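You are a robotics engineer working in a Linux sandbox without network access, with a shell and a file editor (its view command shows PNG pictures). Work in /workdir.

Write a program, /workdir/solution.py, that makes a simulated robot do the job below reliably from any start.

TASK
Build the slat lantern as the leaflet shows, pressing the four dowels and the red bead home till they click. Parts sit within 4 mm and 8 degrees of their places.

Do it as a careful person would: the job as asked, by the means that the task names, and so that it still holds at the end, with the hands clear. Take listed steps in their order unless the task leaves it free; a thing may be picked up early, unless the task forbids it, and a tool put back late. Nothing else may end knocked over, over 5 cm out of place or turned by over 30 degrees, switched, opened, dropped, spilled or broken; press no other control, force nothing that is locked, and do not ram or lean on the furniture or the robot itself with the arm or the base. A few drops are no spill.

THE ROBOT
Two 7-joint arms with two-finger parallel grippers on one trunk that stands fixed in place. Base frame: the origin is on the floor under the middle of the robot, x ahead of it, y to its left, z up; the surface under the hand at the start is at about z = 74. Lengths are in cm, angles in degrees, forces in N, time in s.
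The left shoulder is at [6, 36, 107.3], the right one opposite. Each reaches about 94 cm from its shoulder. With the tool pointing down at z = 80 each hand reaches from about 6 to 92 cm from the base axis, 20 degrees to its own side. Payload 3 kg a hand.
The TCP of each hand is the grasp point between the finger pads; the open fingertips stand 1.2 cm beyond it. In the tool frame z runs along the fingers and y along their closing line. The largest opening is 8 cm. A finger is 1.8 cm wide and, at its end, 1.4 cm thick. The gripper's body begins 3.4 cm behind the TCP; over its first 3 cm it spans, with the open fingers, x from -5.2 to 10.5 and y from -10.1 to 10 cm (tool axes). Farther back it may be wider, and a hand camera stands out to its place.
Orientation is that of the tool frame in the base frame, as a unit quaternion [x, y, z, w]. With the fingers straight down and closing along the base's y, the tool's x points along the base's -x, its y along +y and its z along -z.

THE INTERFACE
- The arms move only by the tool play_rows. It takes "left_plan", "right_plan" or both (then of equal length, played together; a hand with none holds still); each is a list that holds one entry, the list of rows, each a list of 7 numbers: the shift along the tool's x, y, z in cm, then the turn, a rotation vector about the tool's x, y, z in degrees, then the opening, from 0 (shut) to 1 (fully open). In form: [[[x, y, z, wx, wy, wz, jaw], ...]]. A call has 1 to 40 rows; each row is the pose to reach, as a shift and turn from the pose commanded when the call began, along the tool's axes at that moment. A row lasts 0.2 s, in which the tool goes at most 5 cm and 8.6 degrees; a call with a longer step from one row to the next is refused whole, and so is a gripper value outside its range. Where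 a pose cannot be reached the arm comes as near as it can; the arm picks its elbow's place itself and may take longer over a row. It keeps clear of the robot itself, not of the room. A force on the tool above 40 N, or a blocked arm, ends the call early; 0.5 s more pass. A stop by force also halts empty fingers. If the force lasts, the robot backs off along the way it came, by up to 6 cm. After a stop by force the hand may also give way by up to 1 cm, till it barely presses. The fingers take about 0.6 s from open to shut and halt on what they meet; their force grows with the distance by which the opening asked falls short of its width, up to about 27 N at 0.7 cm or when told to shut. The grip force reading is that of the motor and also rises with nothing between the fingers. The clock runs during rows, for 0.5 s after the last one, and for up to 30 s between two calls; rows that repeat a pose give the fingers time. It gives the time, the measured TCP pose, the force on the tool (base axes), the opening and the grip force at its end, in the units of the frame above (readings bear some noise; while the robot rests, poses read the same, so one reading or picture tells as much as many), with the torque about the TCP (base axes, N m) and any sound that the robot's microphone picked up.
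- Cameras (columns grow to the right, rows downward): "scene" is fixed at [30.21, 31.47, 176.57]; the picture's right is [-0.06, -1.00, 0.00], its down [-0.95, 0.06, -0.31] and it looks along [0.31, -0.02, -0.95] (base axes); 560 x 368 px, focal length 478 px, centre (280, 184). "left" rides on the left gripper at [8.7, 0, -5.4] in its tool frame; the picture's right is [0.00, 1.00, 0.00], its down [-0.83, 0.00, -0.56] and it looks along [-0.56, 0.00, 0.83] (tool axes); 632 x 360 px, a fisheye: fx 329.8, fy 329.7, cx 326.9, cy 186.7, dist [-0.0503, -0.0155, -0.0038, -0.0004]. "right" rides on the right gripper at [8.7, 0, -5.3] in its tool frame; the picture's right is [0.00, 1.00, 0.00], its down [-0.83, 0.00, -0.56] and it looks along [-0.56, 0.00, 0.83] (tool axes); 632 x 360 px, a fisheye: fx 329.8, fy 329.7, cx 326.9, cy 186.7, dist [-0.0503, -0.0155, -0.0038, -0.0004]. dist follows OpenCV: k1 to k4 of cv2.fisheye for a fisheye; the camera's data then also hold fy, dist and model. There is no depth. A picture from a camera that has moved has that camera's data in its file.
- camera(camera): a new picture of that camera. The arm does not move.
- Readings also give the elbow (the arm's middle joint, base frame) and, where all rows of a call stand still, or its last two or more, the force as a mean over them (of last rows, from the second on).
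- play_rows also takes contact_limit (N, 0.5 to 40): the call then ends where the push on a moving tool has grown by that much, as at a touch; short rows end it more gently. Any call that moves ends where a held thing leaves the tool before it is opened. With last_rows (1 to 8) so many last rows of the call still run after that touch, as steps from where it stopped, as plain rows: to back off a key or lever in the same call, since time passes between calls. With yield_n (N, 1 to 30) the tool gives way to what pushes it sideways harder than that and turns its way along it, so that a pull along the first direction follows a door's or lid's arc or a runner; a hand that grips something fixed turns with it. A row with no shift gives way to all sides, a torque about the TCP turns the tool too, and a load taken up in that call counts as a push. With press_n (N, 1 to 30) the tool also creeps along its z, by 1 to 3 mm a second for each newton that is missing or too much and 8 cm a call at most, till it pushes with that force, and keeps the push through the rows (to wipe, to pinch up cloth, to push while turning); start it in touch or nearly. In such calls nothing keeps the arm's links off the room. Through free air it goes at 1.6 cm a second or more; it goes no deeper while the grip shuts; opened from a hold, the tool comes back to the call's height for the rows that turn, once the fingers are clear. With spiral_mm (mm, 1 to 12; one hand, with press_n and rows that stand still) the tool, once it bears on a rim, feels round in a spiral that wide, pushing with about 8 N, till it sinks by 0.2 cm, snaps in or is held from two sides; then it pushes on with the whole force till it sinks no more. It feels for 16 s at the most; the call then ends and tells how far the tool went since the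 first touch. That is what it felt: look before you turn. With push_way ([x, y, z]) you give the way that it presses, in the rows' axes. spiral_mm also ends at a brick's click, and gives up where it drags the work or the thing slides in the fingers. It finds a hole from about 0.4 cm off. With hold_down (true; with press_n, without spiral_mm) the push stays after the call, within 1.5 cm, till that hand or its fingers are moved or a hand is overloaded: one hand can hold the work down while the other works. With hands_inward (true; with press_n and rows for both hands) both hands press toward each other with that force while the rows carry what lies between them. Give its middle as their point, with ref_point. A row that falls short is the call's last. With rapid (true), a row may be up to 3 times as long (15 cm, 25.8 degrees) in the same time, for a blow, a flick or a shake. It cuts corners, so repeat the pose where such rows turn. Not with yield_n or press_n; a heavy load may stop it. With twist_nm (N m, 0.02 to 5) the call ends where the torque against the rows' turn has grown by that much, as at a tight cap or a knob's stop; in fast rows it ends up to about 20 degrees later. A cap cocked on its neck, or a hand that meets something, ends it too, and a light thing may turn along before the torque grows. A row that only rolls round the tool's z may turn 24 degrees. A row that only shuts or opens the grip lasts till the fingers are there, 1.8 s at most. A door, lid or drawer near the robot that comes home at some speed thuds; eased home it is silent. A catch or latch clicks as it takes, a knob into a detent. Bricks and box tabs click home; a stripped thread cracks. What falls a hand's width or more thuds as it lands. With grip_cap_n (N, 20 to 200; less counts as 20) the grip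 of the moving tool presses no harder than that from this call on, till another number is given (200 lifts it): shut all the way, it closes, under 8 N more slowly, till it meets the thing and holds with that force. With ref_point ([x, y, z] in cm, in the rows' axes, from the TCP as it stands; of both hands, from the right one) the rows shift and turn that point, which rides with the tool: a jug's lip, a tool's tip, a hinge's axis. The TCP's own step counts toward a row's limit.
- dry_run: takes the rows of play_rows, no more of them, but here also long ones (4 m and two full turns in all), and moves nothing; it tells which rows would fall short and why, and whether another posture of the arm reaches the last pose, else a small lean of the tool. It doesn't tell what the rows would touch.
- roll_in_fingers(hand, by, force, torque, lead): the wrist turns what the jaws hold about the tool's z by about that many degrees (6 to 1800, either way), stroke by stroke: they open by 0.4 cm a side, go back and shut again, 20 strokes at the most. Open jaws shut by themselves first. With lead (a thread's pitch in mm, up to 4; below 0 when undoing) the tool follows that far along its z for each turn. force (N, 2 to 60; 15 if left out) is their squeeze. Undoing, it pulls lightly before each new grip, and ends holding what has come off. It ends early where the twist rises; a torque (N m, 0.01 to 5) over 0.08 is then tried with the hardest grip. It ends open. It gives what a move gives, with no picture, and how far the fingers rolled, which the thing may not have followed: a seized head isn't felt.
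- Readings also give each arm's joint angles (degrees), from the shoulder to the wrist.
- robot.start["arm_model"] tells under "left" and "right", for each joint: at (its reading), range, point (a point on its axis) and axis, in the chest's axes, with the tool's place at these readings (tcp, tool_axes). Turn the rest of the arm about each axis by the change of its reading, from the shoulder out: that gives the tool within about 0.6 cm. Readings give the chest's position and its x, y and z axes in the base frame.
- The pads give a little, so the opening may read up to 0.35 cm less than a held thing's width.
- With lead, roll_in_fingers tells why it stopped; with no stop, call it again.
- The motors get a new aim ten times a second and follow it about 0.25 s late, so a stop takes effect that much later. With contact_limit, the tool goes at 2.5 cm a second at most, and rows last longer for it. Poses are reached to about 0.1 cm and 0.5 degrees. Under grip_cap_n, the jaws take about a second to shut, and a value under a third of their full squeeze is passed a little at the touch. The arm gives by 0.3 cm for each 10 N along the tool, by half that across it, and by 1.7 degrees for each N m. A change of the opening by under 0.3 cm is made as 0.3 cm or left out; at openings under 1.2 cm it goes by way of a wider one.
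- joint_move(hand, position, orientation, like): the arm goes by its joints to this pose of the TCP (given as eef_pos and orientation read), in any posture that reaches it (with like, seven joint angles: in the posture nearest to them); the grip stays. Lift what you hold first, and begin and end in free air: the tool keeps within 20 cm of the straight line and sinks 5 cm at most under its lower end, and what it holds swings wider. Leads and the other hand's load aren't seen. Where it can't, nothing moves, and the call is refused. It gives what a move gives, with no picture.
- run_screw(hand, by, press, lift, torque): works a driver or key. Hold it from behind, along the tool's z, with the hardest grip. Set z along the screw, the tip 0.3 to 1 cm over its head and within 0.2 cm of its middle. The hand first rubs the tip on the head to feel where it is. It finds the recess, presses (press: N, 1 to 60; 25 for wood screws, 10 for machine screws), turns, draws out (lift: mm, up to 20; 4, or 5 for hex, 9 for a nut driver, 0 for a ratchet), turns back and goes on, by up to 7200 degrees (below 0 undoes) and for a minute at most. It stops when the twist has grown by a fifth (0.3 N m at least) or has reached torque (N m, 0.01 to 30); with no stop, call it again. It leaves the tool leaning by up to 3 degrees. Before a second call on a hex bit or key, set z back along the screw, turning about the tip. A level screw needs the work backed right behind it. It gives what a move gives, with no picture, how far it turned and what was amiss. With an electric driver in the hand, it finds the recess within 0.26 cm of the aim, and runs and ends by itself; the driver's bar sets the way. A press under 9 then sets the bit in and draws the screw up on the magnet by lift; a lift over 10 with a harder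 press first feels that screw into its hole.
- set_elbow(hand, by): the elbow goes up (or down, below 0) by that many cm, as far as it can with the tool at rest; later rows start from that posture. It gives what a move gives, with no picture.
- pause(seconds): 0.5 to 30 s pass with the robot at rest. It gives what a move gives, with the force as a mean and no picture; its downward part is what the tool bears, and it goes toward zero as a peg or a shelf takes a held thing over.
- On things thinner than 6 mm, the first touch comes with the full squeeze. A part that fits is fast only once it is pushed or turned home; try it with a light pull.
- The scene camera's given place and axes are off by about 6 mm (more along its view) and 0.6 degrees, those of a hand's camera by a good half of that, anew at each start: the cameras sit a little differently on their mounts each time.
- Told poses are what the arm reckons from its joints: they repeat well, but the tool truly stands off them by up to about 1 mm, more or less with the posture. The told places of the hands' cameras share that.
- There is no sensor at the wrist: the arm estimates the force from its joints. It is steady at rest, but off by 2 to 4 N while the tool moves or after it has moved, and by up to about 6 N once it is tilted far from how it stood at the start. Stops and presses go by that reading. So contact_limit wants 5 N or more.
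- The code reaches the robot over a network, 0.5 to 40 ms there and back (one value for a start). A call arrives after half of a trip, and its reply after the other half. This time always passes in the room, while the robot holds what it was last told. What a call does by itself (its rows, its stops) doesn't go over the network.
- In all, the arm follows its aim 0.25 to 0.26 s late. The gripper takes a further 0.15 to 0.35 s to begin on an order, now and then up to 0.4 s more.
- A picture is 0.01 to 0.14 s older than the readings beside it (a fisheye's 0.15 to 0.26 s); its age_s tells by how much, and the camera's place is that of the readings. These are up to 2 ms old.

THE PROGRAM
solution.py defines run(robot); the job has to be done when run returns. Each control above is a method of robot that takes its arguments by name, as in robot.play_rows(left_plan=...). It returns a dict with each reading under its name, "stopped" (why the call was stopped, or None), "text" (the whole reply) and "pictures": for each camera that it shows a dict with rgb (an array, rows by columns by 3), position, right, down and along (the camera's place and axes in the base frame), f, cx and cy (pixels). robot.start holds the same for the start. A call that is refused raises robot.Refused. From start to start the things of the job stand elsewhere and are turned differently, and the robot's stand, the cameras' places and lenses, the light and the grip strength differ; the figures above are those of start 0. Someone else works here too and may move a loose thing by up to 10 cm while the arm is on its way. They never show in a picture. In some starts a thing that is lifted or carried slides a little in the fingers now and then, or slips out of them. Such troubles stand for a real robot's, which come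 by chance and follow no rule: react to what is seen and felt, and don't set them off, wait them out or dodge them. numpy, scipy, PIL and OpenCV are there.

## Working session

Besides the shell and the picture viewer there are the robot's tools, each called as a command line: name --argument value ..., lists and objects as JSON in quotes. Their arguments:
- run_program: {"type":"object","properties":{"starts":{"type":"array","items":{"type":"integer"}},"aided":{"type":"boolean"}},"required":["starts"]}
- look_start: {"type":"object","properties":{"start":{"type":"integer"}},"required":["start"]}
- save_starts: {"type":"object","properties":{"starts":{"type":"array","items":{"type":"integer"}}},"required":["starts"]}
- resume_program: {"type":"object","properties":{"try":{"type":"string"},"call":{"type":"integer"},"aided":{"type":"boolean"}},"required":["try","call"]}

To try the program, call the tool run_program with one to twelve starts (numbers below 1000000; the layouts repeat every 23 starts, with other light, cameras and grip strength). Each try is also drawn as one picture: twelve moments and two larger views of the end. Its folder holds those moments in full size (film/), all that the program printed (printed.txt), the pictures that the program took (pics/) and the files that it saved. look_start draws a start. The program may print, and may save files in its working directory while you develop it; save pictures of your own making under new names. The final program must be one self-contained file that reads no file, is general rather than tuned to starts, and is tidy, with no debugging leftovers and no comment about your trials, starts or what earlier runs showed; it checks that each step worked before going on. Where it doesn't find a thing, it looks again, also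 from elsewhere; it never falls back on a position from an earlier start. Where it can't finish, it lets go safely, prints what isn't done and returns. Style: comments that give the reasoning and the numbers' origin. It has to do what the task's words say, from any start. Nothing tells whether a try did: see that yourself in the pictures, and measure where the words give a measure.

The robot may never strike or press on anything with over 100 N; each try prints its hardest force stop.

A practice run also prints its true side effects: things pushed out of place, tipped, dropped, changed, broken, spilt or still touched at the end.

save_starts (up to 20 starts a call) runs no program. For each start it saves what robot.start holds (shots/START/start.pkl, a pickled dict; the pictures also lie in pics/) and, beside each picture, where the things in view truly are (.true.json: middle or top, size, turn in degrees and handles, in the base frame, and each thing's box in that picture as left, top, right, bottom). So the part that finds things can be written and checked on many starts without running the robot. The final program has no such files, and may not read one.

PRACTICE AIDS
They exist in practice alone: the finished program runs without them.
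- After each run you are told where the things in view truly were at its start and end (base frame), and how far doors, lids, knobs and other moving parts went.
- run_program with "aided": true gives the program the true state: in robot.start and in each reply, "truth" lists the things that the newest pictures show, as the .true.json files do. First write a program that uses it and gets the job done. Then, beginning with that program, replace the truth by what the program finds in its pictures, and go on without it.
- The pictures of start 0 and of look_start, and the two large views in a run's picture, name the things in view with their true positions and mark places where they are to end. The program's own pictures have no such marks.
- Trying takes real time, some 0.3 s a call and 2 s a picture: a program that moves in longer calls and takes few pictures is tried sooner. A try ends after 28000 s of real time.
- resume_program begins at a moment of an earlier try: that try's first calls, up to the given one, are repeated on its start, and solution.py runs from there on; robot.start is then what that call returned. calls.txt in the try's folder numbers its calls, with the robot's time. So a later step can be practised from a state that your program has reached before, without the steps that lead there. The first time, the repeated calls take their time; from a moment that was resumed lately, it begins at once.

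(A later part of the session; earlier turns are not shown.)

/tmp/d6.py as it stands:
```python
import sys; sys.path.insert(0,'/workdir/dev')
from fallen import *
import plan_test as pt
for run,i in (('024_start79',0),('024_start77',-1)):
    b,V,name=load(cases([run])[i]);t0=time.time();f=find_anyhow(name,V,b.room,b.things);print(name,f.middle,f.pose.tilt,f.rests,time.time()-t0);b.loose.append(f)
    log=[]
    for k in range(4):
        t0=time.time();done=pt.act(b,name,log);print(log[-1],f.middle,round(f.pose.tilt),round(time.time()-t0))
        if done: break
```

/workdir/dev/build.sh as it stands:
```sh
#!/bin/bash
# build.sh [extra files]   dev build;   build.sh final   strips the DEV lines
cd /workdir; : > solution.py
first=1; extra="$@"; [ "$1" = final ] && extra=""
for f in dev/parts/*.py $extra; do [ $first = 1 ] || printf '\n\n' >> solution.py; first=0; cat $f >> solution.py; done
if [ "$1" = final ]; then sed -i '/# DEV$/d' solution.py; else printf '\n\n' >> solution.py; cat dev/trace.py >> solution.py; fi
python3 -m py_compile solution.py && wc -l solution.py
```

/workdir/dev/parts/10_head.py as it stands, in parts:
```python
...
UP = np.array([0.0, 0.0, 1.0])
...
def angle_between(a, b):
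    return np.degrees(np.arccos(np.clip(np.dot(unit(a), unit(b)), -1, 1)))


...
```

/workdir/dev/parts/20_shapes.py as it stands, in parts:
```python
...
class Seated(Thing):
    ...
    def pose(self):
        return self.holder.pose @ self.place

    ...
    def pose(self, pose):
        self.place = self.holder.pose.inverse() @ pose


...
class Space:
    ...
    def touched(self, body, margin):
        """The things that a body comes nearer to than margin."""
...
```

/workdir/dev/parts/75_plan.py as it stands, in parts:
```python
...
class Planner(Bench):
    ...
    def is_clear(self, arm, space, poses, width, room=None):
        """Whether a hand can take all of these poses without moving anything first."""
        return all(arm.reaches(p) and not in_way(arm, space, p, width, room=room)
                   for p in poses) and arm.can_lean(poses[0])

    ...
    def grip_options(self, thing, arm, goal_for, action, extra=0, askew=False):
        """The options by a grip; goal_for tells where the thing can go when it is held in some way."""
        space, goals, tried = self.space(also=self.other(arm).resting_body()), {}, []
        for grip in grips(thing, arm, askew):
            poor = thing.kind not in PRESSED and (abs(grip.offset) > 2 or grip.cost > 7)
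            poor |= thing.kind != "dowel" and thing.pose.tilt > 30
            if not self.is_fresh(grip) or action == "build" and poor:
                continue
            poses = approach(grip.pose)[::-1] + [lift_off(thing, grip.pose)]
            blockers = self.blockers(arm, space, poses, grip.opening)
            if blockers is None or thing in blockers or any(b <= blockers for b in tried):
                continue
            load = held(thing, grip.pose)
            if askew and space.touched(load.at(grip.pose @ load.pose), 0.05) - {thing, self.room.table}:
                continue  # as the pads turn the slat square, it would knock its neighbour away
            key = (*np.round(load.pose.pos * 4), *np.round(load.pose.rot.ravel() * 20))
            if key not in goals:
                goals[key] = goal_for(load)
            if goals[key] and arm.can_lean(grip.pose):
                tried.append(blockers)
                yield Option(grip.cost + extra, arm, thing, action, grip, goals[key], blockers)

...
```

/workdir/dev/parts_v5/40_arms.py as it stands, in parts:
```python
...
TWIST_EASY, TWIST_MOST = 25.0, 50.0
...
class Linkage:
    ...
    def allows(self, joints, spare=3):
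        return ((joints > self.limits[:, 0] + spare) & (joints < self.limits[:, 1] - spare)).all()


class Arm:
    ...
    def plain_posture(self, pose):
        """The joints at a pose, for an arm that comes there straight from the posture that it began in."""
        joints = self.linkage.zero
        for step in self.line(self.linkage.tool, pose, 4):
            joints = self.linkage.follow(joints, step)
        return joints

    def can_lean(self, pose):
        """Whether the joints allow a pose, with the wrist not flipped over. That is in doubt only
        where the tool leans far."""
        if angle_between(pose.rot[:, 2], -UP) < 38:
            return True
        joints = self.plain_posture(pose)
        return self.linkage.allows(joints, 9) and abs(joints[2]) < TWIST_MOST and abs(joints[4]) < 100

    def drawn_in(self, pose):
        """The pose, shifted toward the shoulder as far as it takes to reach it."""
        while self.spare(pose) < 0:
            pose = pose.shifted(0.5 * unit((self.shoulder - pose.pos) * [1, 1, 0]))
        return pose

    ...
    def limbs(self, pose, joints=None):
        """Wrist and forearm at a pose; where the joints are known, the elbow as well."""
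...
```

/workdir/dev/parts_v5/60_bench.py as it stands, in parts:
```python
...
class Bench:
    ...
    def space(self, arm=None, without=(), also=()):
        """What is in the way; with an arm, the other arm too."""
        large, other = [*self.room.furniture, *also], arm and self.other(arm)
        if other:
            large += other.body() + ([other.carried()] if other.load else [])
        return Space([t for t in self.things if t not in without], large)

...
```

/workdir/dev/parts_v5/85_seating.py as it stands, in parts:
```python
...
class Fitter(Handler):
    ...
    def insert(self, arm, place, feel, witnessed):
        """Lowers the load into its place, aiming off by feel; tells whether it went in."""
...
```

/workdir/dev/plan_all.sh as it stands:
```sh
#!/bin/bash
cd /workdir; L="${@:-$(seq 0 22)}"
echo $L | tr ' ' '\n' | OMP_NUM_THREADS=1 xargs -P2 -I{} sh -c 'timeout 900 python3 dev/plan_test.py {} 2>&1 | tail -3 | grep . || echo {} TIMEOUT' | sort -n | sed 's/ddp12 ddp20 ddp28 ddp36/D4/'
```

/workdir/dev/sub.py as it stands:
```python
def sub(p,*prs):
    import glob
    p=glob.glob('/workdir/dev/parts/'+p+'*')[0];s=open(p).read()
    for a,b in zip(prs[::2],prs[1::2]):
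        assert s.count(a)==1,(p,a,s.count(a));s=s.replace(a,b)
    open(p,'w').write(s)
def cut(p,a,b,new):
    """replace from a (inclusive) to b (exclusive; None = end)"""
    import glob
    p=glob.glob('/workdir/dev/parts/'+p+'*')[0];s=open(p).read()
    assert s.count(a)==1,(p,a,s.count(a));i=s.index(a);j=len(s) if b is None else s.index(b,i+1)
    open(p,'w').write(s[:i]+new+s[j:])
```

View /workdir/v/a.png

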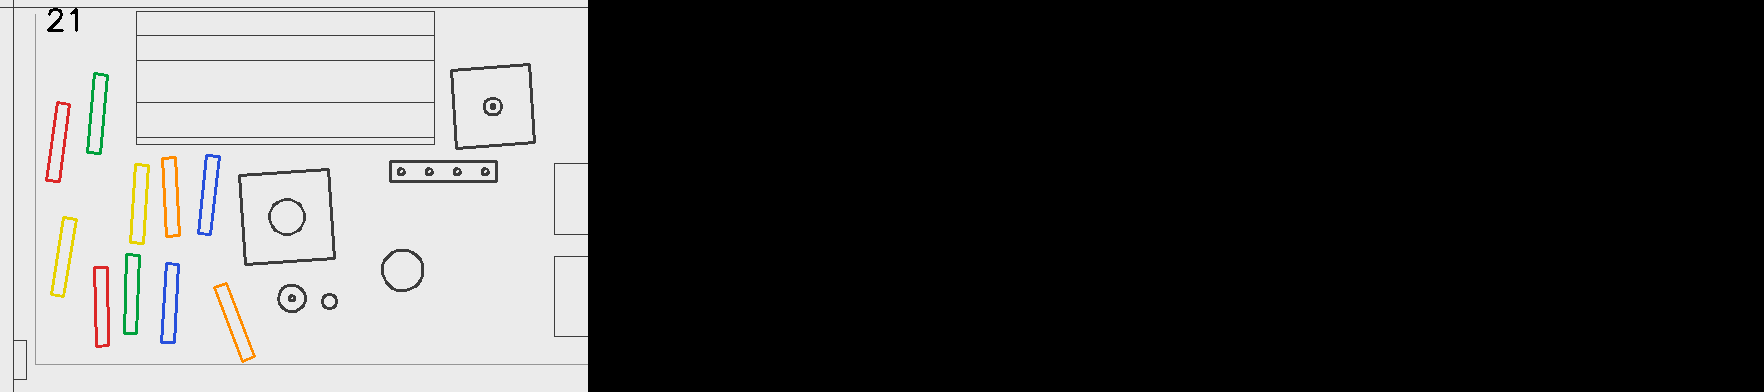

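```bash
cd /workdir && cat > /tmp/e.py <<'E'
import sys; sys.path.insert(0,'/workdir/dev')
from sub import *
cut('40','    def can_lean(self','    def drawn_in','''    def can_lean(self, pose, space):
        """Whether the joints allow a pose, with the wrist neither flipped over nor turned into something.
        That is in doubt only where the tool leans far."""
        if angle_between(pose.rot[:, 2], -UP) < 38:
            return True
        joints = self.plain_posture(pose)
        return (self.linkage.allows(joints, 9) and abs(joints[2]) < TWIST_MOST and abs(joints[4]) < 100
                and not space.touched(self.limbs(pose, joints)[0], 0))

''')
sub('75','arm.can_lean(poses[0])','arm.can_lean(poses[0], space)','arm.can_lean(grip.pose)','arm.can_lean(grip.pose, space)')
E
python3 /tmp/e.py && dev/build.sh && (python3 /tmp/d6.py & dev/plan_all.sh 21 4 0; wait) 2>&1 | cut -c1-300
```

```text
2616 solution.py
tea light [74.472  3.223 75.25 ] 135.11589620485807 False 9.529539108276367
SHIFT:ss[56  5] [74.472  3.223 75.25 ] 135 21
SHIFTend:tlp-12o-0.85LEAP~~^6[53 29] [54.9  29.4  75.88] 90 28
SHIFT:tlp-44o-0.85~^3[ 71 -11] [ 71.4  -11.1   75.75] 0 16
tlp12 [ 71.4  -11.1   75.75] 0 1
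shade [60.446 17.609 76.9  ] 90.00000011129555 True 7.119616270065308
SHIFT:ssRp-44o2[61 11] [61.  11.2 77.3] 0 15
ssLEAP~ [61.  11.2 77.3] 0 1
0 69s tw38 j6>3 SHIFT:ddp4[62 26] SHIFT:ddp12[61 17] SHIFT:ddp12[64 18] SHIFT:tlRp-44o4^3[59  5] tl^4 SHIFT:os~^6[55 -1] SHIFT:os[73 44] . . . . . . SHIFT:gsp20^11[64 15] PUSH[ 0 -6]:rsp24o180~ . os~ . . PUSH[ 1 -4]:ysp16o180~ . . . bs~ . . .
4 64s tw41 j6>-1 tlp-4 SHIFT:os^6[62 -4] SHIFT:bso1^6[62 -8] . ddp36 ddp28^7 ddp20 ddp12 . SHIFT:gso-3^5[62  7] PUSH[ 0 -4]:rsp16o180 rs~ . . . PUSH[ 0 -4]:ysp16o180 ys~ . . . . SHIFT:rrRp-44~[59 22] rr~ .
21 93s tw36 j6>-0 . SHIFT:bs^6[59 -8] . ddp36 ddp28^7 ddp20 ddp12 . PUSH[ 0 -3]@-4.5:rsp24o180 SHIFT:gsp12o-3~^11[62  5] PUSH[ 1 -2]:rsp8o165~ SHIFT:rso-4.7~^11[62  1] . . . . PUSH[-1 -4]:ysp16o180 ys~ . . . . SHIFT:rrRp-36^7[62  1] . .
```

```bash
cd /workdir && dev/build.sh && grep -c "x_drop\|inject" solution.py; cat dev/trace.py; cat dev/tr.sh
```

```text
2616 solution.py
0
import pickle as _pickle, time as _time
np.set_printoptions(precision=2, suppress=True, linewidth=200)
_log = []
_calls = [0]
def trace(*a):
    def f(x):
        if isinstance(x, Pose): return f"({x.pos[0]:.2f},{x.pos[1]:.2f},{x.pos[2]:.2f} r{np.round(to_vector(x.rot),1)})"
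        if isinstance(x, (float, np.floating)): return f"{x:.2f}"
        return str(x)
    with open("trace.txt", "a") as o: o.write(f"[{_calls[0]}] " + " ".join(f(x) for x in a) + "\n")
def snap(tag, views, things):
    ims = []
    for v in views:
        im = cv2.resize(v.rgb.astype(np.uint8), None, fx=1.5, fy=1.5, interpolation=cv2.INTER_CUBIC)
        for t in things:
            for s in t.solids:
                p, n = outline(s, t.pose, v, 4); P = t.pose.outward(p)
                if len(P):
                    for u in v.project(P[v.shows(P)]): cv2.circle(im, tuple(int(k) for k in ((u + .5) * 1.5 - .5).round()), 0, (0, 255, 255), -1)
        ims.append(im[::-1, ::-1])
    cv2.imwrite(f"s{_calls[0]:04d}_{tag.replace(' ', '_')}.jpg", np.hstack(ims)[..., ::-1], [1, 92])
def keep(b):
    _pickle.dump(dict(calls=_calls[0], mounts=[(a.camera.mount, a.camera.grey, a.jaw) for a in (b.left, b.right)], room=(b.room.corner.pos, b.room.foot.pos),
        loose=[(t.name, t.pose.pos, t.pose.rot) for t in b.loose], seated=[(t.name, t.holder.name, t.place.pos, t.place.rot) for t in b.seated]), open(f"state{_calls[0]:04d}.pkl", "wb"))
def restore(b, path):
    d = _pickle.load(open(path, "rb")); _calls[0] = d["calls"]
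    for a, (m, g, j) in zip((b.left, b.right), d["mounts"]): a.camera.mount, a.camera.grey, a.jaw = m, g, j
    b.room = Room(Pose(d["room"][0]), Pose(d["room"][1]))
    b.loose = [Thing(n, Pose(p, r)) for n, p, r in d["loose"]]
    b.seated = [Seated(n, b.named(h)[0], Pose(p, r)) for n, h, p, r in d["seated"]]
class Spy:
    def __init__(s, r): s._r = r; s.start = r.start; s.Refused = r.Refused
    def __getattr__(s, n):
        def call(**k):
            _calls[0] += 1
            r = getattr(s._r, n)(**k)
            with open("replies.txt", "a") as o: o.write(f"[{_calls[0]}] {n} { {a: b for a, b in k.items() if 'plan' not in a} }\n{r['text']}\n")
            return r
        return call
DEV_TROUBLES = 30
RESUME = None
def resumed(b):
    if RESUME: restore(b, RESUME)
    return RESUME
#!/bin/bash
# tr.sh RUN [grep pattern]
sed 's/; the commanded pose now.*got//; s/the force on the tool changed by as much as was asked/touch/; s/stopped in row \([0-9]*\) (\(left\|right\) hand):/stop@\1/' /workdir/runs/$1*/trace.txt | grep -E "${2:-.}" | cut -c1-${3:-260}
```

run_program --starts '[92,96,97,98,101,102,105,106,110,111,113,114]'

```text
start 92: the program ran to its end; ended at 603 s after 262 calls; force stops 0; side effects: none; picture: runs/025_start92/film.png
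truly, at the start (base frame, cm): lantern base middle [73.5, 26.0, 75.5], turned -90.0 degrees; battery tea light middle [88.0, -1.6, 75.7], turned -119.0 degrees; cut bottle shade middle [63.9, 11.6, 77.3], turned -73.0 degrees; red slat middle [60.8, 49.5, 74.7], turned 13.0 degrees; red slat middle [76.1, 58.6, 74.7], turned 0.0 degrees; orange slat middle [74.1, 37.6, 74.7], turned -176.0 degrees; orange slat middle [74.2, 42.0, 74.7], turned 4.0 degrees; yellow slat middle [62.1, 58.1, 74.7], turned 9.0 degrees; yellow slat middle [73.7, 47.7, 74.7], turned 0.0 degrees; green slat middle [55.4, 30.2, 74.7], turned -97.0 degrees; green slat middle [85.3, 51.8, 74.7], turned -8.0 degrees; blue slat middle [61.8, 39.6, 74.7], turned 79.0 degrees; blue slat middle [55.2, 13.7, 74.7], turned 97.0 degrees; lantern roof middle [66.8, -2.6, 75.8], turned -39.0 degrees; dowel middle [79.5, 9.5, 79.5], turned 180.0 degrees; dowel middle [79.5, 5.5, 79.5], turned 180.0 degrees
truly, at the end (base frame, cm): lantern base middle [73.5, 26.0, 75.5], turned -90.0 degrees; battery tea light middle [93.2, -8.8, 75.7], turned -113.0 degrees; cut bottle shade middle [63.9, 11.6, 77.3], turned -73.0 degrees; red slat middle [60.8, 49.5, 74.7], turned 13.0 degrees; red slat middle [76.1, 58.6, 74.7], turned 0.0 degrees; orange slat middle [74.1, 37.6, 74.7], turned -176.0 degrees; orange slat middle [74.2, 42.0, 74.7], turned 4.0 degrees; yellow slat middle [62.1, 58.1, 74.7], turned 9.0 degrees; yellow slat middle [73.7, 47.7, 74.7], turned 0.0 degrees; green slat middle [55.4, 30.2, 74.7], turned -97.0 degrees; green slat middle [85.3, 51.8, 74.7], turned -8.0 degrees; blue slat middle [61.8, 39.6, 74.7], turned 79.0 degrees; blue slat middle [55.2, 13.7, 74.7], turned 97.0 degrees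; lantern roof middle [66.8, -2.6, 75.8], turned -39.0 degrees; dowel middle [79.5, 9.5, 79.5], turned 180.0 degrees; dowel middle [62.5, 21.2, 79.1], turned -180.0 degrees
the dowel has slipped out of the fingers
the fingers missed the tea light
there is no way to get at the tea light
there is no way to get at the tea light
there is no way to get at the tea light
there is no way to get at the tea light
there is no way to get at the tea light
there is no way to get at the tea light
there is no way to get at the tea light
Not done: tea light, shade, dowel, red slat, orange slat, yellow slat, green slat, blue slat, roof, bead

start 96: the program ran to its end; ended at 1350 s after 615 calls; force stops 0; side effects: none; picture: runs/025_start96/film.png
truly, at the start (base frame, cm): lantern base middle [74.0, 16.8, 75.5], turned 175.0 degrees; battery tea light middle [73.1, 3.7, 75.7], turned -118.0 degrees; cut bottle shade middle [60.5, 9.8, 77.3], turned -110.0 degrees; red slat middle [61.2, 43.0, 74.7], turned -3.0 degrees; red slat middle [82.1, 47.7, 74.7], turned 3.0 degrees; orange slat middle [58.4, 19.0, 74.7], turned -20.0 degrees; orange slat middle [75.8, 31.4, 74.7], turned -3.0 degrees; yellow slat middle [60.7, 48.0, 74.7], turned 0.0 degrees; yellow slat middle [75.7, 36.2, 74.7], turned 6.0 degrees; green slat middle [67.2, 34.1, 74.7], turned 88.0 degrees; green slat middle [84.8, 43.0, 74.7], turned 7.0 degrees; blue slat middle [58.9, 29.2, 74.7], turned 13.0 degrees; blue slat middle [76.0, 27.5, 74.7], turned 0.0 degrees; lantern roof middle [91.9, -18.0, 75.8], turned 74.0 degrees; dowel middle [79.5, -0.5, 79.5], turned 180.0 degrees; dowel middle [79.5, -4.5, 79.5], turned 180.0 degrees
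truly, at the end (base frame, cm): lantern base middle [73.8, 16.9, 75.5], turned 174.0 degrees; cut bottle shade middle [73.9, 16.9, 79.7], turned -105.0 degrees; red slat middle [73.4, 12.6, 77.1], turned -6.0 degrees; red slat middle [74.3, 21.2, 77.1], turned -6.0 degrees; orange slat middle [78.1, 16.5, 78.6], turned -96.0 degrees; orange slat middle [69.6, 17.4, 78.6], turned -96.0 degrees; yellow slat middle [74.2, 21.2, 80.1], turned -6.0 degrees; yellow slat middle [73.4, 12.7, 80.1], turned -6.0 degrees; green slat middle [69.5, 17.4, 81.6], turned 84.0 degrees; green slat middle [78.1, 16.5, 81.6], turned -96.0 degrees; blue slat middle [73.5, 12.7, 83.1], turned -5.0 degrees; blue slat middle [74.3, 21.0, 83.1], turned -6.0 degrees; lantern roof middle [74.0, 16.8, 85.7], turned -96.0 degrees; dowel middle [70.0, 21.6, 80.2], turned -162.0 degrees; dowel middle [69.2, 13.0, 80.1], turned -155.0 degrees; dowel middle [78.5, 20.7, 80.1], turned -141.0 degrees
the right hand was stopped on its way (stopped in row 10 (right hand): the held thing left the tool; the commanded pose is now the measured one)
no roof is to be found
no roof is to be found
no roof is to be found
no roof is to be found
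no roof is to be found
no roof is to be found
the fingers missed the bead
The lantern is built.

start 97: the program ran to its end; ended at 881 s after 407 calls; force stops 1, the hardest at 40 N; side effects: none; picture: runs/025_start97/film.png
truly, at the start (base frame, cm): lantern base middle [71.9, 15.3, 75.5], turned -93.0 degrees; battery tea light middle [72.5, -8.6, 75.7], turned 139.0 degrees; cut bottle shade middle [70.9, 0.8, 77.3], turned -78.0 degrees; red slat middle [61.5, 42.5, 74.7], turned 0.0 degrees; red slat middle [79.0, 48.3, 74.7], turned -1.0 degrees; orange slat middle [60.2, 5.0, 74.7], turned 84.0 degrees; orange slat middle [75.4, 34.0, 74.7], turned 1.0 degrees; yellow slat middle [61.7, 46.4, 74.7], turned 178.0 degrees; yellow slat middle [76.0, 37.5, 74.7], turned 0.0 degrees; green slat middle [61.2, 36.8, 74.7], turned 0.0 degrees; green slat middle [74.8, 42.7, 74.7], turned -1.0 degrees; blue slat middle [60.9, 32.6, 74.7], turned 1.0 degrees; blue slat middle [66.7, 27.3, 74.7], turned 9.0 degrees; lantern roof middle [60.8, -14.2, 75.8], turned -163.0 degrees; dowel middle [79.5, -0.5, 79.5], turned 180.0 degrees; dowel middle [79.5, -4.5, 79.5], turned 180.0 degrees
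truly, at the end (base frame, cm): lantern base middle [71.7, 15.4, 75.5], turned -93.0 degrees; cut bottle shade middle [71.7, 15.3, 79.7], turned -67.0 degrees; red slat middle [76.0, 15.1, 77.1], turned -93.0 degrees; red slat middle [67.3, 15.6, 77.1], turned -93.0 degrees; orange slat middle [71.5, 11.0, 78.6], turned 178.0 degrees; orange slat middle [71.9, 19.7, 78.6], turned -2.0 degrees; yellow slat middle [67.4, 15.5, 80.1], turned 88.0 degrees; yellow slat middle [76.0, 15.2, 80.1], turned -92.0 degrees; green slat middle [71.5, 11.0, 81.6], turned -2.0 degrees; green slat middle [72.0, 19.6, 81.6], turned -3.0 degrees; blue slat middle [76.0, 15.2, 83.1], turned -93.0 degrees; blue slat middle [67.3, 15.5, 83.1], turned 87.0 degrees; lantern roof middle [71.8, 15.2, 85.7], turned 177.0 degrees; dowel middle [67.6, 19.8, 80.1], turned -173.0 degrees; dowel middle [67.2, 11.2, 80.2], turned -153.0 degrees; dowel middle [76.2, 19.4, 80.2], turned -154.0 degrees
The lantern is built.

start 98: the program ran to its end; ended at 924 s after 432 calls; force stops 0; side effects: none; picture: runs/025_start98/film.png
truly, at the start (base frame, cm): lantern base middle [73.5, 16.0, 75.5], turned -90.0 degrees; battery tea light middle [77.3, -18.3, 75.7], turned 108.0 degrees; cut bottle shade middle [90.4, -14.3, 77.3], turned -7.0 degrees; red slat middle [60.2, 43.4, 74.7], turned -2.0 degrees; red slat middle [80.3, 46.5, 74.7], turned 4.0 degrees; orange slat middle [59.5, 18.2, 74.7], turned 175.0 degrees; orange slat middle [75.8, 31.1, 74.7], turned 11.0 degrees; yellow slat middle [61.0, 48.3, 74.7], turned -1.0 degrees; yellow slat middle [75.1, 38.6, 74.7], turned -4.0 degrees; green slat middle [60.5, 38.7, 74.7], turned -5.0 degrees; green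 slat middle [75.5, 42.4, 74.7], turned 1.0 degrees; blue slat middle [61.1, 33.1, 74.7], turned -6.0 degrees; blue slat middle [74.7, 2.3, 74.7], turned 88.0 degrees; lantern roof middle [64.3, -11.0, 75.8], turned 82.0 degrees; dowel middle [79.5, -0.5, 79.5], turned -180.0 degrees; dowel middle [79.5, -4.5, 79.5], turned -180.0 degrees
truly, at the end (base frame, cm): lantern base middle [73.4, 16.0, 75.5], turned -90.0 degrees; cut bottle shade middle [73.5, 16.0, 79.7], turned 21.0 degrees; red slat middle [77.8, 16.1, 77.1], turned -90.0 degrees; red slat middle [69.1, 16.0, 77.1], turned -90.0 degrees; orange slat middle [73.5, 11.7, 78.6], turned -179.0 degrees; orange slat middle [73.5, 20.3, 78.6], turned 0.0 degrees; yellow slat middle [69.1, 16.0, 80.1], turned -89.0 degrees; yellow slat middle [77.7, 16.0, 80.1], turned -89.0 degrees; green slat middle [73.5, 11.7, 81.6], turned 1.0 degrees; green slat middle [73.4, 20.3, 81.6], turned 1.0 degrees; blue slat middle [77.7, 16.0, 83.1], turned -89.0 degrees; blue slat middle [69.1, 16.0, 83.1], turned 90.0 degrees; lantern roof middle [73.6, 16.0, 85.7], turned 90.0 degrees; dowel middle [69.1, 20.3, 80.1], turned -170.0 degrees; dowel middle [69.2, 11.7, 80.1], turned -150.0 degrees; dowel middle [77.7, 20.4, 80.1], turned -150.0 degrees
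The lantern is built.

start 101: the program ran to its end; ended at 806 s after 390 calls; force stops 0; side effects: none; picture: runs/025_start101/film.png
truly, at the start (base frame, cm): lantern base middle [74.8, 14.6, 75.5], turned -89.0 degrees; battery tea light middle [73.4, -2.5, 75.7], turned 155.0 degrees; cut bottle shade middle [55.1, 21.6, 77.3], turned -91.0 degrees; red slat middle [60.4, 38.3, 74.7], turned 155.0 degrees; red slat middle [74.6, 47.9, 74.7], turned 1.0 degrees; orange slat middle [62.7, 28.3, 74.7], turned -5.0 degrees; orange slat middle [74.8, 32.7, 74.7], turned 3.0 degrees; yellow slat middle [60.0, 44.2, 74.7], turned 0.0 degrees; yellow slat middle [76.0, 37.5, 74.7], turned 0.0 degrees; green slat middle [60.7, 5.5, 74.7], turned 8.0 degrees; green slat middle [89.3, 42.8, 74.7], turned 168.0 degrees; blue slat middle [61.7, 32.6, 74.7], turned 2.0 degrees; blue slat middle [72.5, 24.0, 74.7], turned -3.0 degrees; lantern roof middle [63.9, -14.9, 75.8], turned -93.0 degrees; dowel middle [79.5, -0.5, 79.5], turned -180.0 degrees; dowel middle [79.5, -4.5, 79.5], turned -180.0 degrees
truly, at the end (base frame, cm): lantern base middle [74.7, 14.7, 75.5], turned -89.0 degrees; cut bottle shade middle [74.8, 14.6, 79.7], turned -89.0 degrees; red slat middle [78.9, 14.8, 77.1], turned 91.0 degrees; red slat middle [70.4, 14.6, 77.1], turned -89.0 degrees; orange slat middle [74.8, 10.3, 78.6], turned 1.0 degrees; orange slat middle [74.7, 18.9, 78.6], turned 1.0 degrees; yellow slat middle [70.4, 14.6, 80.1], turned -88.0 degrees; yellow slat middle [79.0, 14.7, 80.1], turned -89.0 degrees; green slat middle [74.8, 10.3, 81.6], turned 1.0 degrees; green slat middle [74.7, 18.9, 81.6], turned -179.0 degrees; blue slat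 middle [79.0, 14.8, 83.1], turned -89.0 degrees; blue slat middle [70.4, 14.5, 83.1], turned 91.0 degrees; lantern roof middle [74.8, 14.6, 85.7], turned -89.0 degrees; dowel middle [70.3, 18.9, 80.1], turned -170.0 degrees; dowel middle [70.5, 10.3, 80.1], turned -163.0 degrees; dowel middle [78.9, 19.1, 80.1], turned -149.0 degrees
The lantern is built.

start 102: the program ran to its end; ended at 811 s after 386 calls; force stops 0; side effects: none; picture: runs/025_start102/film.png
truly, at the start (base frame, cm): lantern base middle [73.6, 13.9, 75.5], turned -82.0 degrees; battery tea light middle [72.6, -9.3, 75.7], turned -150.0 degrees; cut bottle shade middle [66.7, 0.7, 77.3], turned 167.0 degrees; red slat middle [61.4, 43.5, 74.7], turned 3.0 degrees; red slat middle [76.6, 45.5, 74.7], turned 93.0 degrees; orange slat middle [58.9, 16.8, 74.7], turned 101.0 degrees; orange slat middle [75.7, 32.1, 74.7], turned -11.0 degrees; yellow slat middle [63.6, 49.0, 74.7], turned 3.0 degrees; yellow slat middle [76.0, 37.5, 74.7], turned 0.0 degrees; green slat middle [59.8, 36.9, 74.7], turned -8.0 degrees; green slat middle [85.0, 44.5, 74.7], turned -86.0 degrees; blue slat middle [62.1, 31.8, 74.7], turned -5.0 degrees; blue slat middle [70.3, 25.1, 74.7], turned -16.0 degrees; lantern roof middle [60.3, -11.1, 75.8], turned -168.0 degrees; dowel middle [79.5, -0.5, 79.5], turned 180.0 degrees; dowel middle [79.5, -4.5, 79.5], turned 180.0 degrees
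truly, at the end (base frame, cm): lantern base middle [73.6, 13.9, 75.5], turned -81.0 degrees; cut bottle shade middle [73.6, 13.9, 79.7], turned 176.0 degrees; red slat middle [77.8, 14.6, 77.1], turned -81.0 degrees; red slat middle [69.2, 13.3, 77.1], turned -82.0 degrees; orange slat middle [72.9, 18.2, 78.6], turned -171.0 degrees; orange slat middle [74.3, 9.7, 78.6], turned 9.0 degrees; yellow slat middle [69.3, 13.3, 80.1], turned -81.0 degrees; yellow slat middle [77.8, 14.7, 80.1], turned -81.0 degrees; green slat middle [74.2, 9.7, 81.6], turned 10.0 degrees; green slat middle [72.9, 18.2, 81.6], turned 9.0 degrees; blue slat middle [77.9, 14.7, 83.1], turned -81.0 degrees; blue slat middle [69.4, 13.3, 83.1], turned 99.0 degrees; lantern roof middle [73.7, 14.0, 85.7], turned -171.0 degrees; dowel middle [68.7, 17.5, 80.1], turned -177.0 degrees; dowel middle [70.0, 9.0, 80.2], turned -156.0 degrees; dowel middle [77.2, 18.9, 80.1], turned -143.0 degrees
The lantern is built.

start 105: the program ran to its end; ended at 948 s after 453 calls; force stops 0; side effects: none; picture: runs/025_start105/film.png
truly, at the start (base frame, cm): lantern base middle [72.4, 16.3, 75.5], turned -18.0 degrees; battery tea light middle [70.4, -0.4, 75.7], turned -95.0 degrees; cut bottle shade middle [61.8, 0.9, 77.3], turned -156.0 degrees; red slat middle [65.5, 42.6, 74.7], turned 165.0 degrees; red slat middle [76.2, 47.8, 74.7], turned 2.0 degrees; orange slat middle [58.0, 20.8, 74.7], turned -120.0 degrees; orange slat middle [75.7, 32.4, 74.7], turned -1.0 degrees; yellow slat middle [59.6, 48.3, 74.7], turned -8.0 degrees; yellow slat middle [75.6, 36.8, 74.7], turned -9.0 degrees; green slat middle [60.8, 37.1, 74.7], turned -9.0 degrees; green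 slat middle [87.8, 45.2, 74.7], turned 85.0 degrees; blue slat middle [60.7, 32.4, 74.7], turned -3.0 degrees; blue slat middle [73.7, 27.9, 74.7], turned -9.0 degrees; lantern roof middle [66.3, -12.8, 75.8], turned 25.0 degrees; dowel middle [79.5, -0.5, 79.5], turned -180.0 degrees; dowel middle [79.5, -4.5, 79.5], turned -180.0 degrees
truly, at the end (base frame, cm): lantern base middle [72.3, 16.3, 75.5], turned -18.0 degrees; cut bottle shade middle [72.4, 16.3, 79.7], turned -141.0 degrees; red slat middle [73.7, 20.3, 77.1], turned 162.0 degrees; red slat middle [71.0, 12.2, 77.1], turned -18.0 degrees; orange slat middle [68.2, 17.7, 78.6], turned -108.0 degrees; orange slat middle [76.4, 15.0, 78.6], turned 72.0 degrees; yellow slat middle [71.0, 12.2, 80.1], turned -18.0 degrees; yellow slat middle [73.6, 20.4, 80.1], turned -18.0 degrees; green slat middle [76.4, 14.9, 81.6], turned 72.0 degrees; green slat middle [68.3, 17.6, 81.6], turned 72.0 degrees; blue slat middle [73.7, 20.3, 83.1], turned -18.0 degrees; blue slat middle [71.0, 12.1, 83.1], turned -18.0 degrees; lantern roof middle [72.2, 16.1, 85.7], turned 72.0 degrees; dowel middle [69.5, 21.7, 80.2], turned -173.0 degrees; dowel middle [66.9, 13.5, 80.2], turned -174.0 degrees; dowel middle [75.0, 10.8, 80.1], turned -152.0 degrees
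the left hand was stopped on its way (stopped in row 12 (left hand): the held thing left the tool; the commanded pose is now the measured one)
The lantern is built.

start 106: the program ran to its end; ended at 785 s after 387 calls; force stops 0; side effects: none; picture: runs/025_start106/film.png
truly, at the start (base frame, cm): lantern base middle [73.1, 14.3, 75.5], turned -89.0 degrees; battery tea light middle [60.8, 18.0, 75.7], turned -23.0 degrees; cut bottle shade middle [72.6, 1.1, 77.3], turned -127.0 degrees; red slat middle [60.5, 43.0, 74.7], turned 3.0 degrees; red slat middle [73.9, 44.8, 74.7], turned -130.0 degrees; orange slat middle [59.6, 28.5, 74.7], turned 4.0 degrees; orange slat middle [75.1, 32.6, 74.7], turned 12.0 degrees; yellow slat middle [62.5, 47.7, 74.7], turned -10.0 degrees; yellow slat middle [76.0, 37.5, 74.7], turned 0.0 degrees; green slat middle [59.9, 36.4, 74.7], turned 4.0 degrees; green slat middle [83.6, 45.7, 74.7], turned -78.0 degrees; blue slat middle [61.5, 32.5, 74.7], turned 0.0 degrees; blue slat middle [75.7, 25.2, 74.7], turned -3.0 degrees; lantern roof middle [63.7, -13.5, 75.8], turned 89.0 degrees; dowel middle [79.5, -0.5, 79.5], turned -180.0 degrees; dowel middle [79.5, -4.5, 79.5], turned -180.0 degrees
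truly, at the end (base frame, cm): lantern base middle [73.1, 14.4, 75.5], turned -89.0 degrees; cut bottle shade middle [73.1, 14.4, 79.7], turned -114.0 degrees; red slat middle [77.4, 14.5, 77.1], turned -89.0 degrees; red slat middle [68.8, 14.3, 77.1], turned 91.0 degrees; orange slat middle [73.0, 18.8, 78.6], turned 1.0 degrees; orange slat middle [73.2, 10.1, 78.6], turned 1.0 degrees; yellow slat middle [68.8, 14.4, 80.1], turned -89.0 degrees; yellow slat middle [77.3, 14.5, 80.1], turned -88.0 degrees; green slat middle [73.2, 10.1, 81.6], turned 2.0 degrees; green slat middle [72.9, 18.7, 81.6], turned -179.0 degrees; blue slat middle [77.4, 14.6, 83.1], turned -88.0 degrees; blue slat middle [68.9, 14.2, 83.1], turned -88.0 degrees; lantern roof middle [73.1, 14.3, 85.7], turned 91.0 degrees; dowel middle [68.7, 18.6, 80.2], turned -169.0 degrees; dowel middle [68.9, 10.0, 80.1], turned -163.0 degrees; dowel middle [77.3, 18.8, 80.1], turned -149.0 degrees
The lantern is built.

start 110: the program ran to its end; ended at 605 s after 261 calls; force stops 0; side effects: ln shade broken; picture: runs/025_start110/film.png
truly, at the start (base frame, cm): lantern base middle [74.5, 15.5, 75.5], turned -90.0 degrees; battery tea light middle [67.5, 3.9, 75.7], turned -137.0 degrees; cut bottle shade middle [60.6, 14.4, 77.3], turned -12.0 degrees; red slat middle [61.6, 43.4, 74.7], turned -2.0 degrees; red slat middle [80.0, 50.1, 74.7], turned 1.0 degrees; orange slat middle [61.5, 27.5, 74.7], turned 0.0 degrees; orange slat middle [76.0, 32.5, 74.7], turned 0.0 degrees; yellow slat middle [62.7, 48.6, 74.7], turned 2.0 degrees; yellow slat middle [76.0, 37.5, 74.7], turned 0.0 degrees; green slat middle [61.0, 37.8, 74.7], turned 170.0 degrees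; green slat middle [76.2, 43.6, 74.7], turned 30.0 degrees; blue slat middle [60.7, 20.8, 74.7], turned 180.0 degrees; blue slat middle [75.3, 26.8, 74.7], turned 6.0 degrees; lantern roof middle [64.3, -12.4, 75.8], turned -23.0 degrees; dowel middle [79.5, -0.5, 79.5], turned 180.0 degrees; dowel middle [79.5, -4.5, 79.5], turned 180.0 degrees
truly, at the end (base frame, cm): lantern base middle [74.5, 15.5, 75.5], turned -90.0 degrees; battery tea light middle [74.6, 15.5, 78.1], turned -128.0 degrees; cut bottle shade middle [-289.1, -919.9, -6003.1], turned 170.0 degrees; red slat middle [61.6, 43.4, 74.7], turned -2.0 degrees; red slat middle [80.0, 50.1, 74.7], turned 1.0 degrees; orange slat middle [61.5, 27.5, 74.7], turned 0.0 degrees; orange slat middle [76.0, 32.5, 74.7], turned 0.0 degrees; yellow slat middle [62.7, 48.6, 74.7], turned 2.0 degrees; yellow slat middle [76.0, 37.5, 74.7], turned 0.0 degrees; green slat middle [61.0, 37.8, 74.7], turned 170.0 degrees; green slat middle [76.2, 43.6, 74.7], turned 30.0 degrees; blue slat middle [60.5, 22.2, 74.7], turned -179.0 degrees; blue slat middle [65.6, 2.2, 74.7], turned 1.0 degrees; lantern roof middle [64.3, -12.4, 75.8], turned -23.0 degrees; dowel middle [79.5, -0.5, 79.5], turned 180.0 degrees; dowel middle [79.5, -4.5, 79.5], turned 180.0 degrees
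the shade isn't seen as it should sit in the fingers
the left hand was stopped on its way (stopped in row 18 (left hand): the force on the tool changed by as much as was asked; the commanded pose now lies on the row's line, as far along as the tool got)
there is no free way for the left hand
there is no room to put the shade down
the shade can't be put in as it is held
there is no room to put the shade down
the shade can't be put in as it is held
there is no room to put the shade down
the shade can't be put in as it is held
there is no room to put the shade down
the shade can't be put in as it is held
there is no room to put the shade down
the shade can't be put in as it is held
there is no room to put the shade down
the shade can't be put in as it is held
there is no room to put the shade down
the shade can't be put in as it is held
there is no room to put the shade down
Not done: shade, dowel, red slat, orange slat, yellow slat, green slat, blue slat, roof, bead

start 111: the program ran to its end; ended at 653 s after 256 calls; force stops 0; side effects: none; picture: runs/025_start111/film.png
truly, at the start (base frame, cm): lantern base middle [74.3, 17.5, 75.5], turned 98.0 degrees; battery tea light middle [84.0, -19.3, 75.7], turned -113.0 degrees; cut bottle shade middle [57.1, 4.8, 77.3], turned -90.0 degrees; red slat middle [64.3, 27.4, 74.7], turned 92.0 degrees; red slat middle [74.3, 46.5, 74.7], turned -172.0 degrees; orange slat middle [57.1, 19.5, 74.7], turned -112.0 degrees; orange slat middle [73.6, 32.3, 74.7], turned 1.0 degrees; yellow slat middle [60.5, 48.0, 74.7], turned -9.0 degrees; yellow slat middle [75.7, 37.2, 74.7], turned 4.0 degrees; green slat middle [62.3, 38.2, 74.7], turned -15.0 degrees; green slat middle [77.2, 42.1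, 74.7], turned -4.0 degrees; blue slat middle [64.1, 5.8, 74.7], turned 90.0 degrees; blue slat middle [74.1, 28.0, 74.7], turned 7.0 degrees; lantern roof middle [65.2, -12.6, 75.8], turned 82.0 degrees; dowel middle [79.5, -0.5, 79.5], turned -180.0 degrees; dowel middle [79.5, -4.5, 79.5], turned -180.0 degrees
truly, at the end (base frame, cm): lantern base middle [74.3, 17.5, 75.5], turned 98.0 degrees; battery tea light middle [74.3, 17.6, 78.1], turned -117.0 degrees; cut bottle shade middle [57.1, 4.8, 77.3], turned -90.0 degrees; red slat middle [64.3, 27.4, 74.7], turned 92.0 degrees; red slat middle [74.3, 46.5, 74.7], turned -172.0 degrees; orange slat middle [57.1, 19.5, 74.7], turned -112.0 degrees; orange slat middle [52.1, 34.0, 74.7], turned 0.0 degrees; yellow slat middle [60.5, 48.0, 74.7], turned -9.0 degrees; yellow slat middle [75.7, 37.2, 74.7], turned 4.0 degrees; green slat middle [62.3, 38.2, 74.7], turned -15.0 degrees; green slat middle [77.2, 42.1, 74.7], turned -4.0 degrees; blue slat middle [64.1, 5.8, 74.7], turned 90.0 degrees; blue slat middle [74.1, 28.0, 74.7], turned 7.0 degrees; lantern roof middle [65.2, -12.6, 75.8], turned 82.0 degrees; dowel middle [79.5, -0.5, 79.5], turned -180.0 degrees; dowel middle [79.5, -4.5, 79.5], turned -180.0 degrees
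the orange slat isn't where it was
there is no room to put the orange slat down
there is no room to put the orange slat down
there is no room to put the orange slat down
there is no room to put the orange slat down
there is no room to put the orange slat down
there is no room to put the orange slat down
there is no room to put the orange slat down
there is no room to put the orange slat down
there is no room to put the orange slat down
there is no room to put the orange slat down
there is no room to put the orange slat down
there is no room to put the orange slat down
there is no room to put the orange slat down
there is no room to put the orange slat down
there is no room to put the orange slat down
there is no room to put the orange slat down
Not done: shade, dowel, red slat, orange slat, yellow slat, green slat, blue slat, roof, bead

start 113: the program ran to its end; ended at 1145 s after 501 calls; force stops 0; side effects: none; picture: runs/025_start113/film.png
truly, at the start (base frame, cm): lantern base middle [73.0, 15.8, 75.5], turned -86.0 degrees; battery tea light middle [61.4, 15.1, 75.7], turned -69.0 degrees; cut bottle shade middle [65.4, -0.7, 77.3], turned -14.0 degrees; red slat middle [60.2, 42.3, 74.7], turned 1.0 degrees; red slat middle [83.7, 48.4, 74.7], turned -8.0 degrees; orange slat middle [58.0, 23.3, 74.7], turned 21.0 degrees; orange slat middle [75.9, 32.4, 74.7], turned 3.0 degrees; yellow slat middle [67.3, 47.7, 74.7], turned -9.0 degrees; yellow slat middle [74.9, 36.9, 74.7], turned -4.0 degrees; green slat middle [62.0, 38.0, 74.7], turned -2.0 degrees; green slat middle [87.8, 42.9, 74.7], turned -5.0 degrees; blue slat middle [60.7, 32.4, 74.7], turned -3.0 degrees; blue slat middle [76.2, 27.0, 74.7], turned -6.0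 degrees; lantern roof middle [88.8, -13.6, 75.8], turned 94.0 degrees; dowel middle [79.5, -0.5, 79.5], turned 180.0 degrees; dowel middle [79.5, -4.5, 79.5], turned 180.0 degrees
truly, at the end (base frame, cm): lantern base middle [72.9, 15.9, 75.5], turned -86.0 degrees; battery tea light middle [72.9, 15.9, 78.1], turned -60.0 degrees; cut bottle shade middle [72.9, 15.9, 79.7], turned 7.0 degrees; red slat middle [77.2, 16.2, 77.1], turned -86.0 degrees; red slat middle [68.5, 15.7, 77.1], turned -86.0 degrees; orange slat middle [72.6, 20.2, 78.6], turned 4.0 degrees; orange slat middle [73.2, 11.7, 78.6], turned 4.0 degrees; yellow slat middle [68.6, 15.6, 80.1], turned -86.0 degrees; yellow slat middle [77.2, 16.2, 80.1], turned -85.0 degrees; green slat middle [73.3, 11.6, 81.6], turned 4.0 degrees; green slat middle [91.8, 41.4, 74.7], turned -6.0 degrees; blue slat middle [60.7, 32.4, 74.7], turned -3.0 degrees; blue slat middle [59.6, 8.0, 74.7], turned -90.0 degrees; lantern roof middle [88.8, -13.6, 75.8], turned 94.0 degrees; dowel middle [68.4, 19.9, 80.2], turned -166.0 degrees; dowel middle [68.9, 11.4, 80.1], turned -161.0 degrees
the green slat isn't where it was
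there is no way to get at the green slat
there is no way to get at the green slat
there is no way to get at the green slat
there is no way to get at the green slat
there is no way to get at the green slat
there is no way to get at the green slat
there is no way to get at the green slat
there is no way to get at the green slat
Not done: green slat, blue slat, roof, bead

start 114: the program ran to its end; ended at 1128 s after 419 calls; force stops 0; side effects: ln slat2 on the floor; ln slat9 on the floor; ln roof on the floor; en crown was pushed out of place; picture: runs/025_start114/film.png
truly, at the start (base frame, cm): lantern base middle [74.1, 22.0, 75.5], turned -89.0 degrees; battery tea light middle [73.6, -7.6, 75.7], turned 110.0 degrees; cut bottle shade middle [73.7, 8.7, 77.3], turned 90.0 degrees; red slat middle [61.5, 52.3, 74.7], turned 177.0 degrees; red slat middle [62.6, 47.0, 74.7], turned 8.0 degrees; orange slat middle [62.8, 34.3, 74.7], turned 12.0 degrees; orange slat middle [90.4, 54.1, 74.7], turned -158.0 degrees; yellow slat middle [70.0, 58.8, 74.7], turned 159.0 degrees; yellow slat middle [75.4, 46.3, 74.7], turned -16.0 degrees; green slat middle [58.9, 17.1, 74.7], turned 18.0 degrees; green slat middle [76.3, 53.1, 74.7], turned 1.0 degrees; blue slat middle [62.6, 41.2, 74.7], turned 3.0 degrees; blue slat middle [76.0, 37.7, 74.7], turned -1.0 degrees; lantern roof middle [60.7, 4.1, 75.8], turned -64.0 degrees; dowel middle [79.5, 9.5, 79.5], turned 180.0 degrees; dowel middle [79.5, 5.5, 79.5], turned 180.0 degrees
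truly, at the end (base frame, cm): lantern base middle [66.4, -5.5, 75.5], turned 53.0 degrees; cut bottle shade middle [66.4, -5.4, 79.7], turned -104.0 degrees; red slat middle [70.0, -8.1, 77.2], turned -127.0 degrees; red slat middle [63.0, -2.9, 77.2], turned 53.0 degrees; orange slat middle [4.0, -47.3, 0.7], turned 12.0 degrees; orange slat middle [93.5, 52.7, 74.7], turned 172.0 degrees; yellow slat middle [70.0, 58.8, 74.7], turned 159.0 degrees; yellow slat middle [75.4, 46.3, 74.7], turned -16.0 degrees; green slat middle [58.9, 17.1, 74.7], turned 18.0 degrees; green slat middle [76.3, 53.1, 74.7], turned 1.0 degrees; blue slat middle [62.6, 41.2, 74.7], turned 3.0 degrees; blue slat middle [34.4, -20.0, 0.7], turned 72.0 degrees; lantern roof middle [49.7, 12.3, 1.6], turned -84.0 degrees; dowel middle [67.4, -11.5, 80.1], turned -37.0 degrees; dowel middle [72.7, -4.6, 80.1], turned -38.0 degrees; dowel middle [60.5, -6.4, 80.1], turned -38.0 degrees
the fingers missed the orange slat
there is no free way for the right hand
there is no free way for the right hand
the orange slat can't be put in as it is held
there is no free way for the right hand
the orange slat can't be put in as it is held
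there is no free way for the right hand
the orange slat can't be put in as it is held
there is no free way for the right hand
the orange slat can't be put in as it is held
there is no free way for the right hand
the orange slat can't be put in as it is held
there is no free way for the right hand
the orange slat can't be put in as it is held
there is no free way for the right hand
the orange slat can't be put in as it is held
there is no free way for the right hand
Not done: orange slat, yellow slat, green slat, blue slat, roof, bead
```

```bash
cd /workdir && cp -r dev/parts dev/parts_v6; dev/tr.sh 025_start114 '=====|TROUBLE|gone|missing|gripped|pushed' 200 | tail -42 | head -30; ls runs/025_start114 | tail -30 | tr '\n' ' '
```

```text
[225] gripped orange slat 0.00 [-0.7 -1.9 -1.3] (-2.47,-0.75,4.48 r[-51.4 -91.8 -91.8])
[227] TROUBLE the fingers missed the orange slat
[249] gone orange slat [90.39 54.04 74.  ]
[249] missing orange slat (74.01,17.70,77.90 r[ 0.5 -0.1  0.5]) 0.53
[249] ===== orange slat : shift orange slat right [74.01 17.7  77.9 ] -44 -4.70 3.30 (61.00,31.60,74.00 r[0. 0. 0.])
[256] gripped orange slat 1.74 [ 0.7 -0.5  1.3] (2.40,-0.00,4.70 r[-167.1    0.   -67. ])
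[258] TROUBLE there is no free way for the right hand
[258] TROUBLE too there is no free way for the right hand
[279] gone base [73.98 22.02 74.  ]
[279] gone roof [60.75  3.96 74.  ]
[279] gone blue slat [62.55 -7.55 74.  ]
[279] missing roof None None
[279] missing blue slat None None
[279] TROUBLE the orange slat can't be put in as it is held
[279] TROUBLE too there is no free way for the right hand
[301] gone base [73.98 22.02 74.  ]
[301] missing roof None None
[301] missing blue slat (62.57,41.74,74.90 r[90.   2.2  2.2]) 90.00
[301] TROUBLE the orange slat can't be put in as it is held
[301] TROUBLE too there is no free way for the right hand
[324] gone base [73.98 22.02 74.  ]
[324] gone blue slat [62.64 41.11 74.  ]
[324] missing roof None None
[324] missing blue slat (62.59,41.76,74.90 r[  -3.   125.9 -125.9]) 90.00
[324] TROUBLE the orange slat can't be put in as it is held
[324] TROUBLE too there is no free way for the right hand
[346] gone base [73.98 22.02 74.  ]
[346] missing roof None None
[346] TROUBLE the orange slat can't be put in as it is held
[346] TROUBLE too there is no free way for the right hand
s0212_aim_orange_slat.jpg s0215_aim_orange_slat.jpg s0218_sits_orange_slat.jpg s0223_over_orange_slat.jpg s0249_found_orange_slat.jpg s0249_sits_orange_slat.jpg s0254_over_orange_slat.jpg s0301_found_blue_slat.jpg s0324_found_blue_slat.jpg solution.py state0025.pkl state0041.pkl state0056.pkl state0069.pkl state0095.pkl state0120.pkl state0146.pkl state0172.pkl state0188.pkl state0203.pkl state0218.pkl state0249.pkl state0279.pkl state0301.pkl state0324.pkl state0346.pkl state0368.pkl state0390.pkl state0413.pkl trace.txt 
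```

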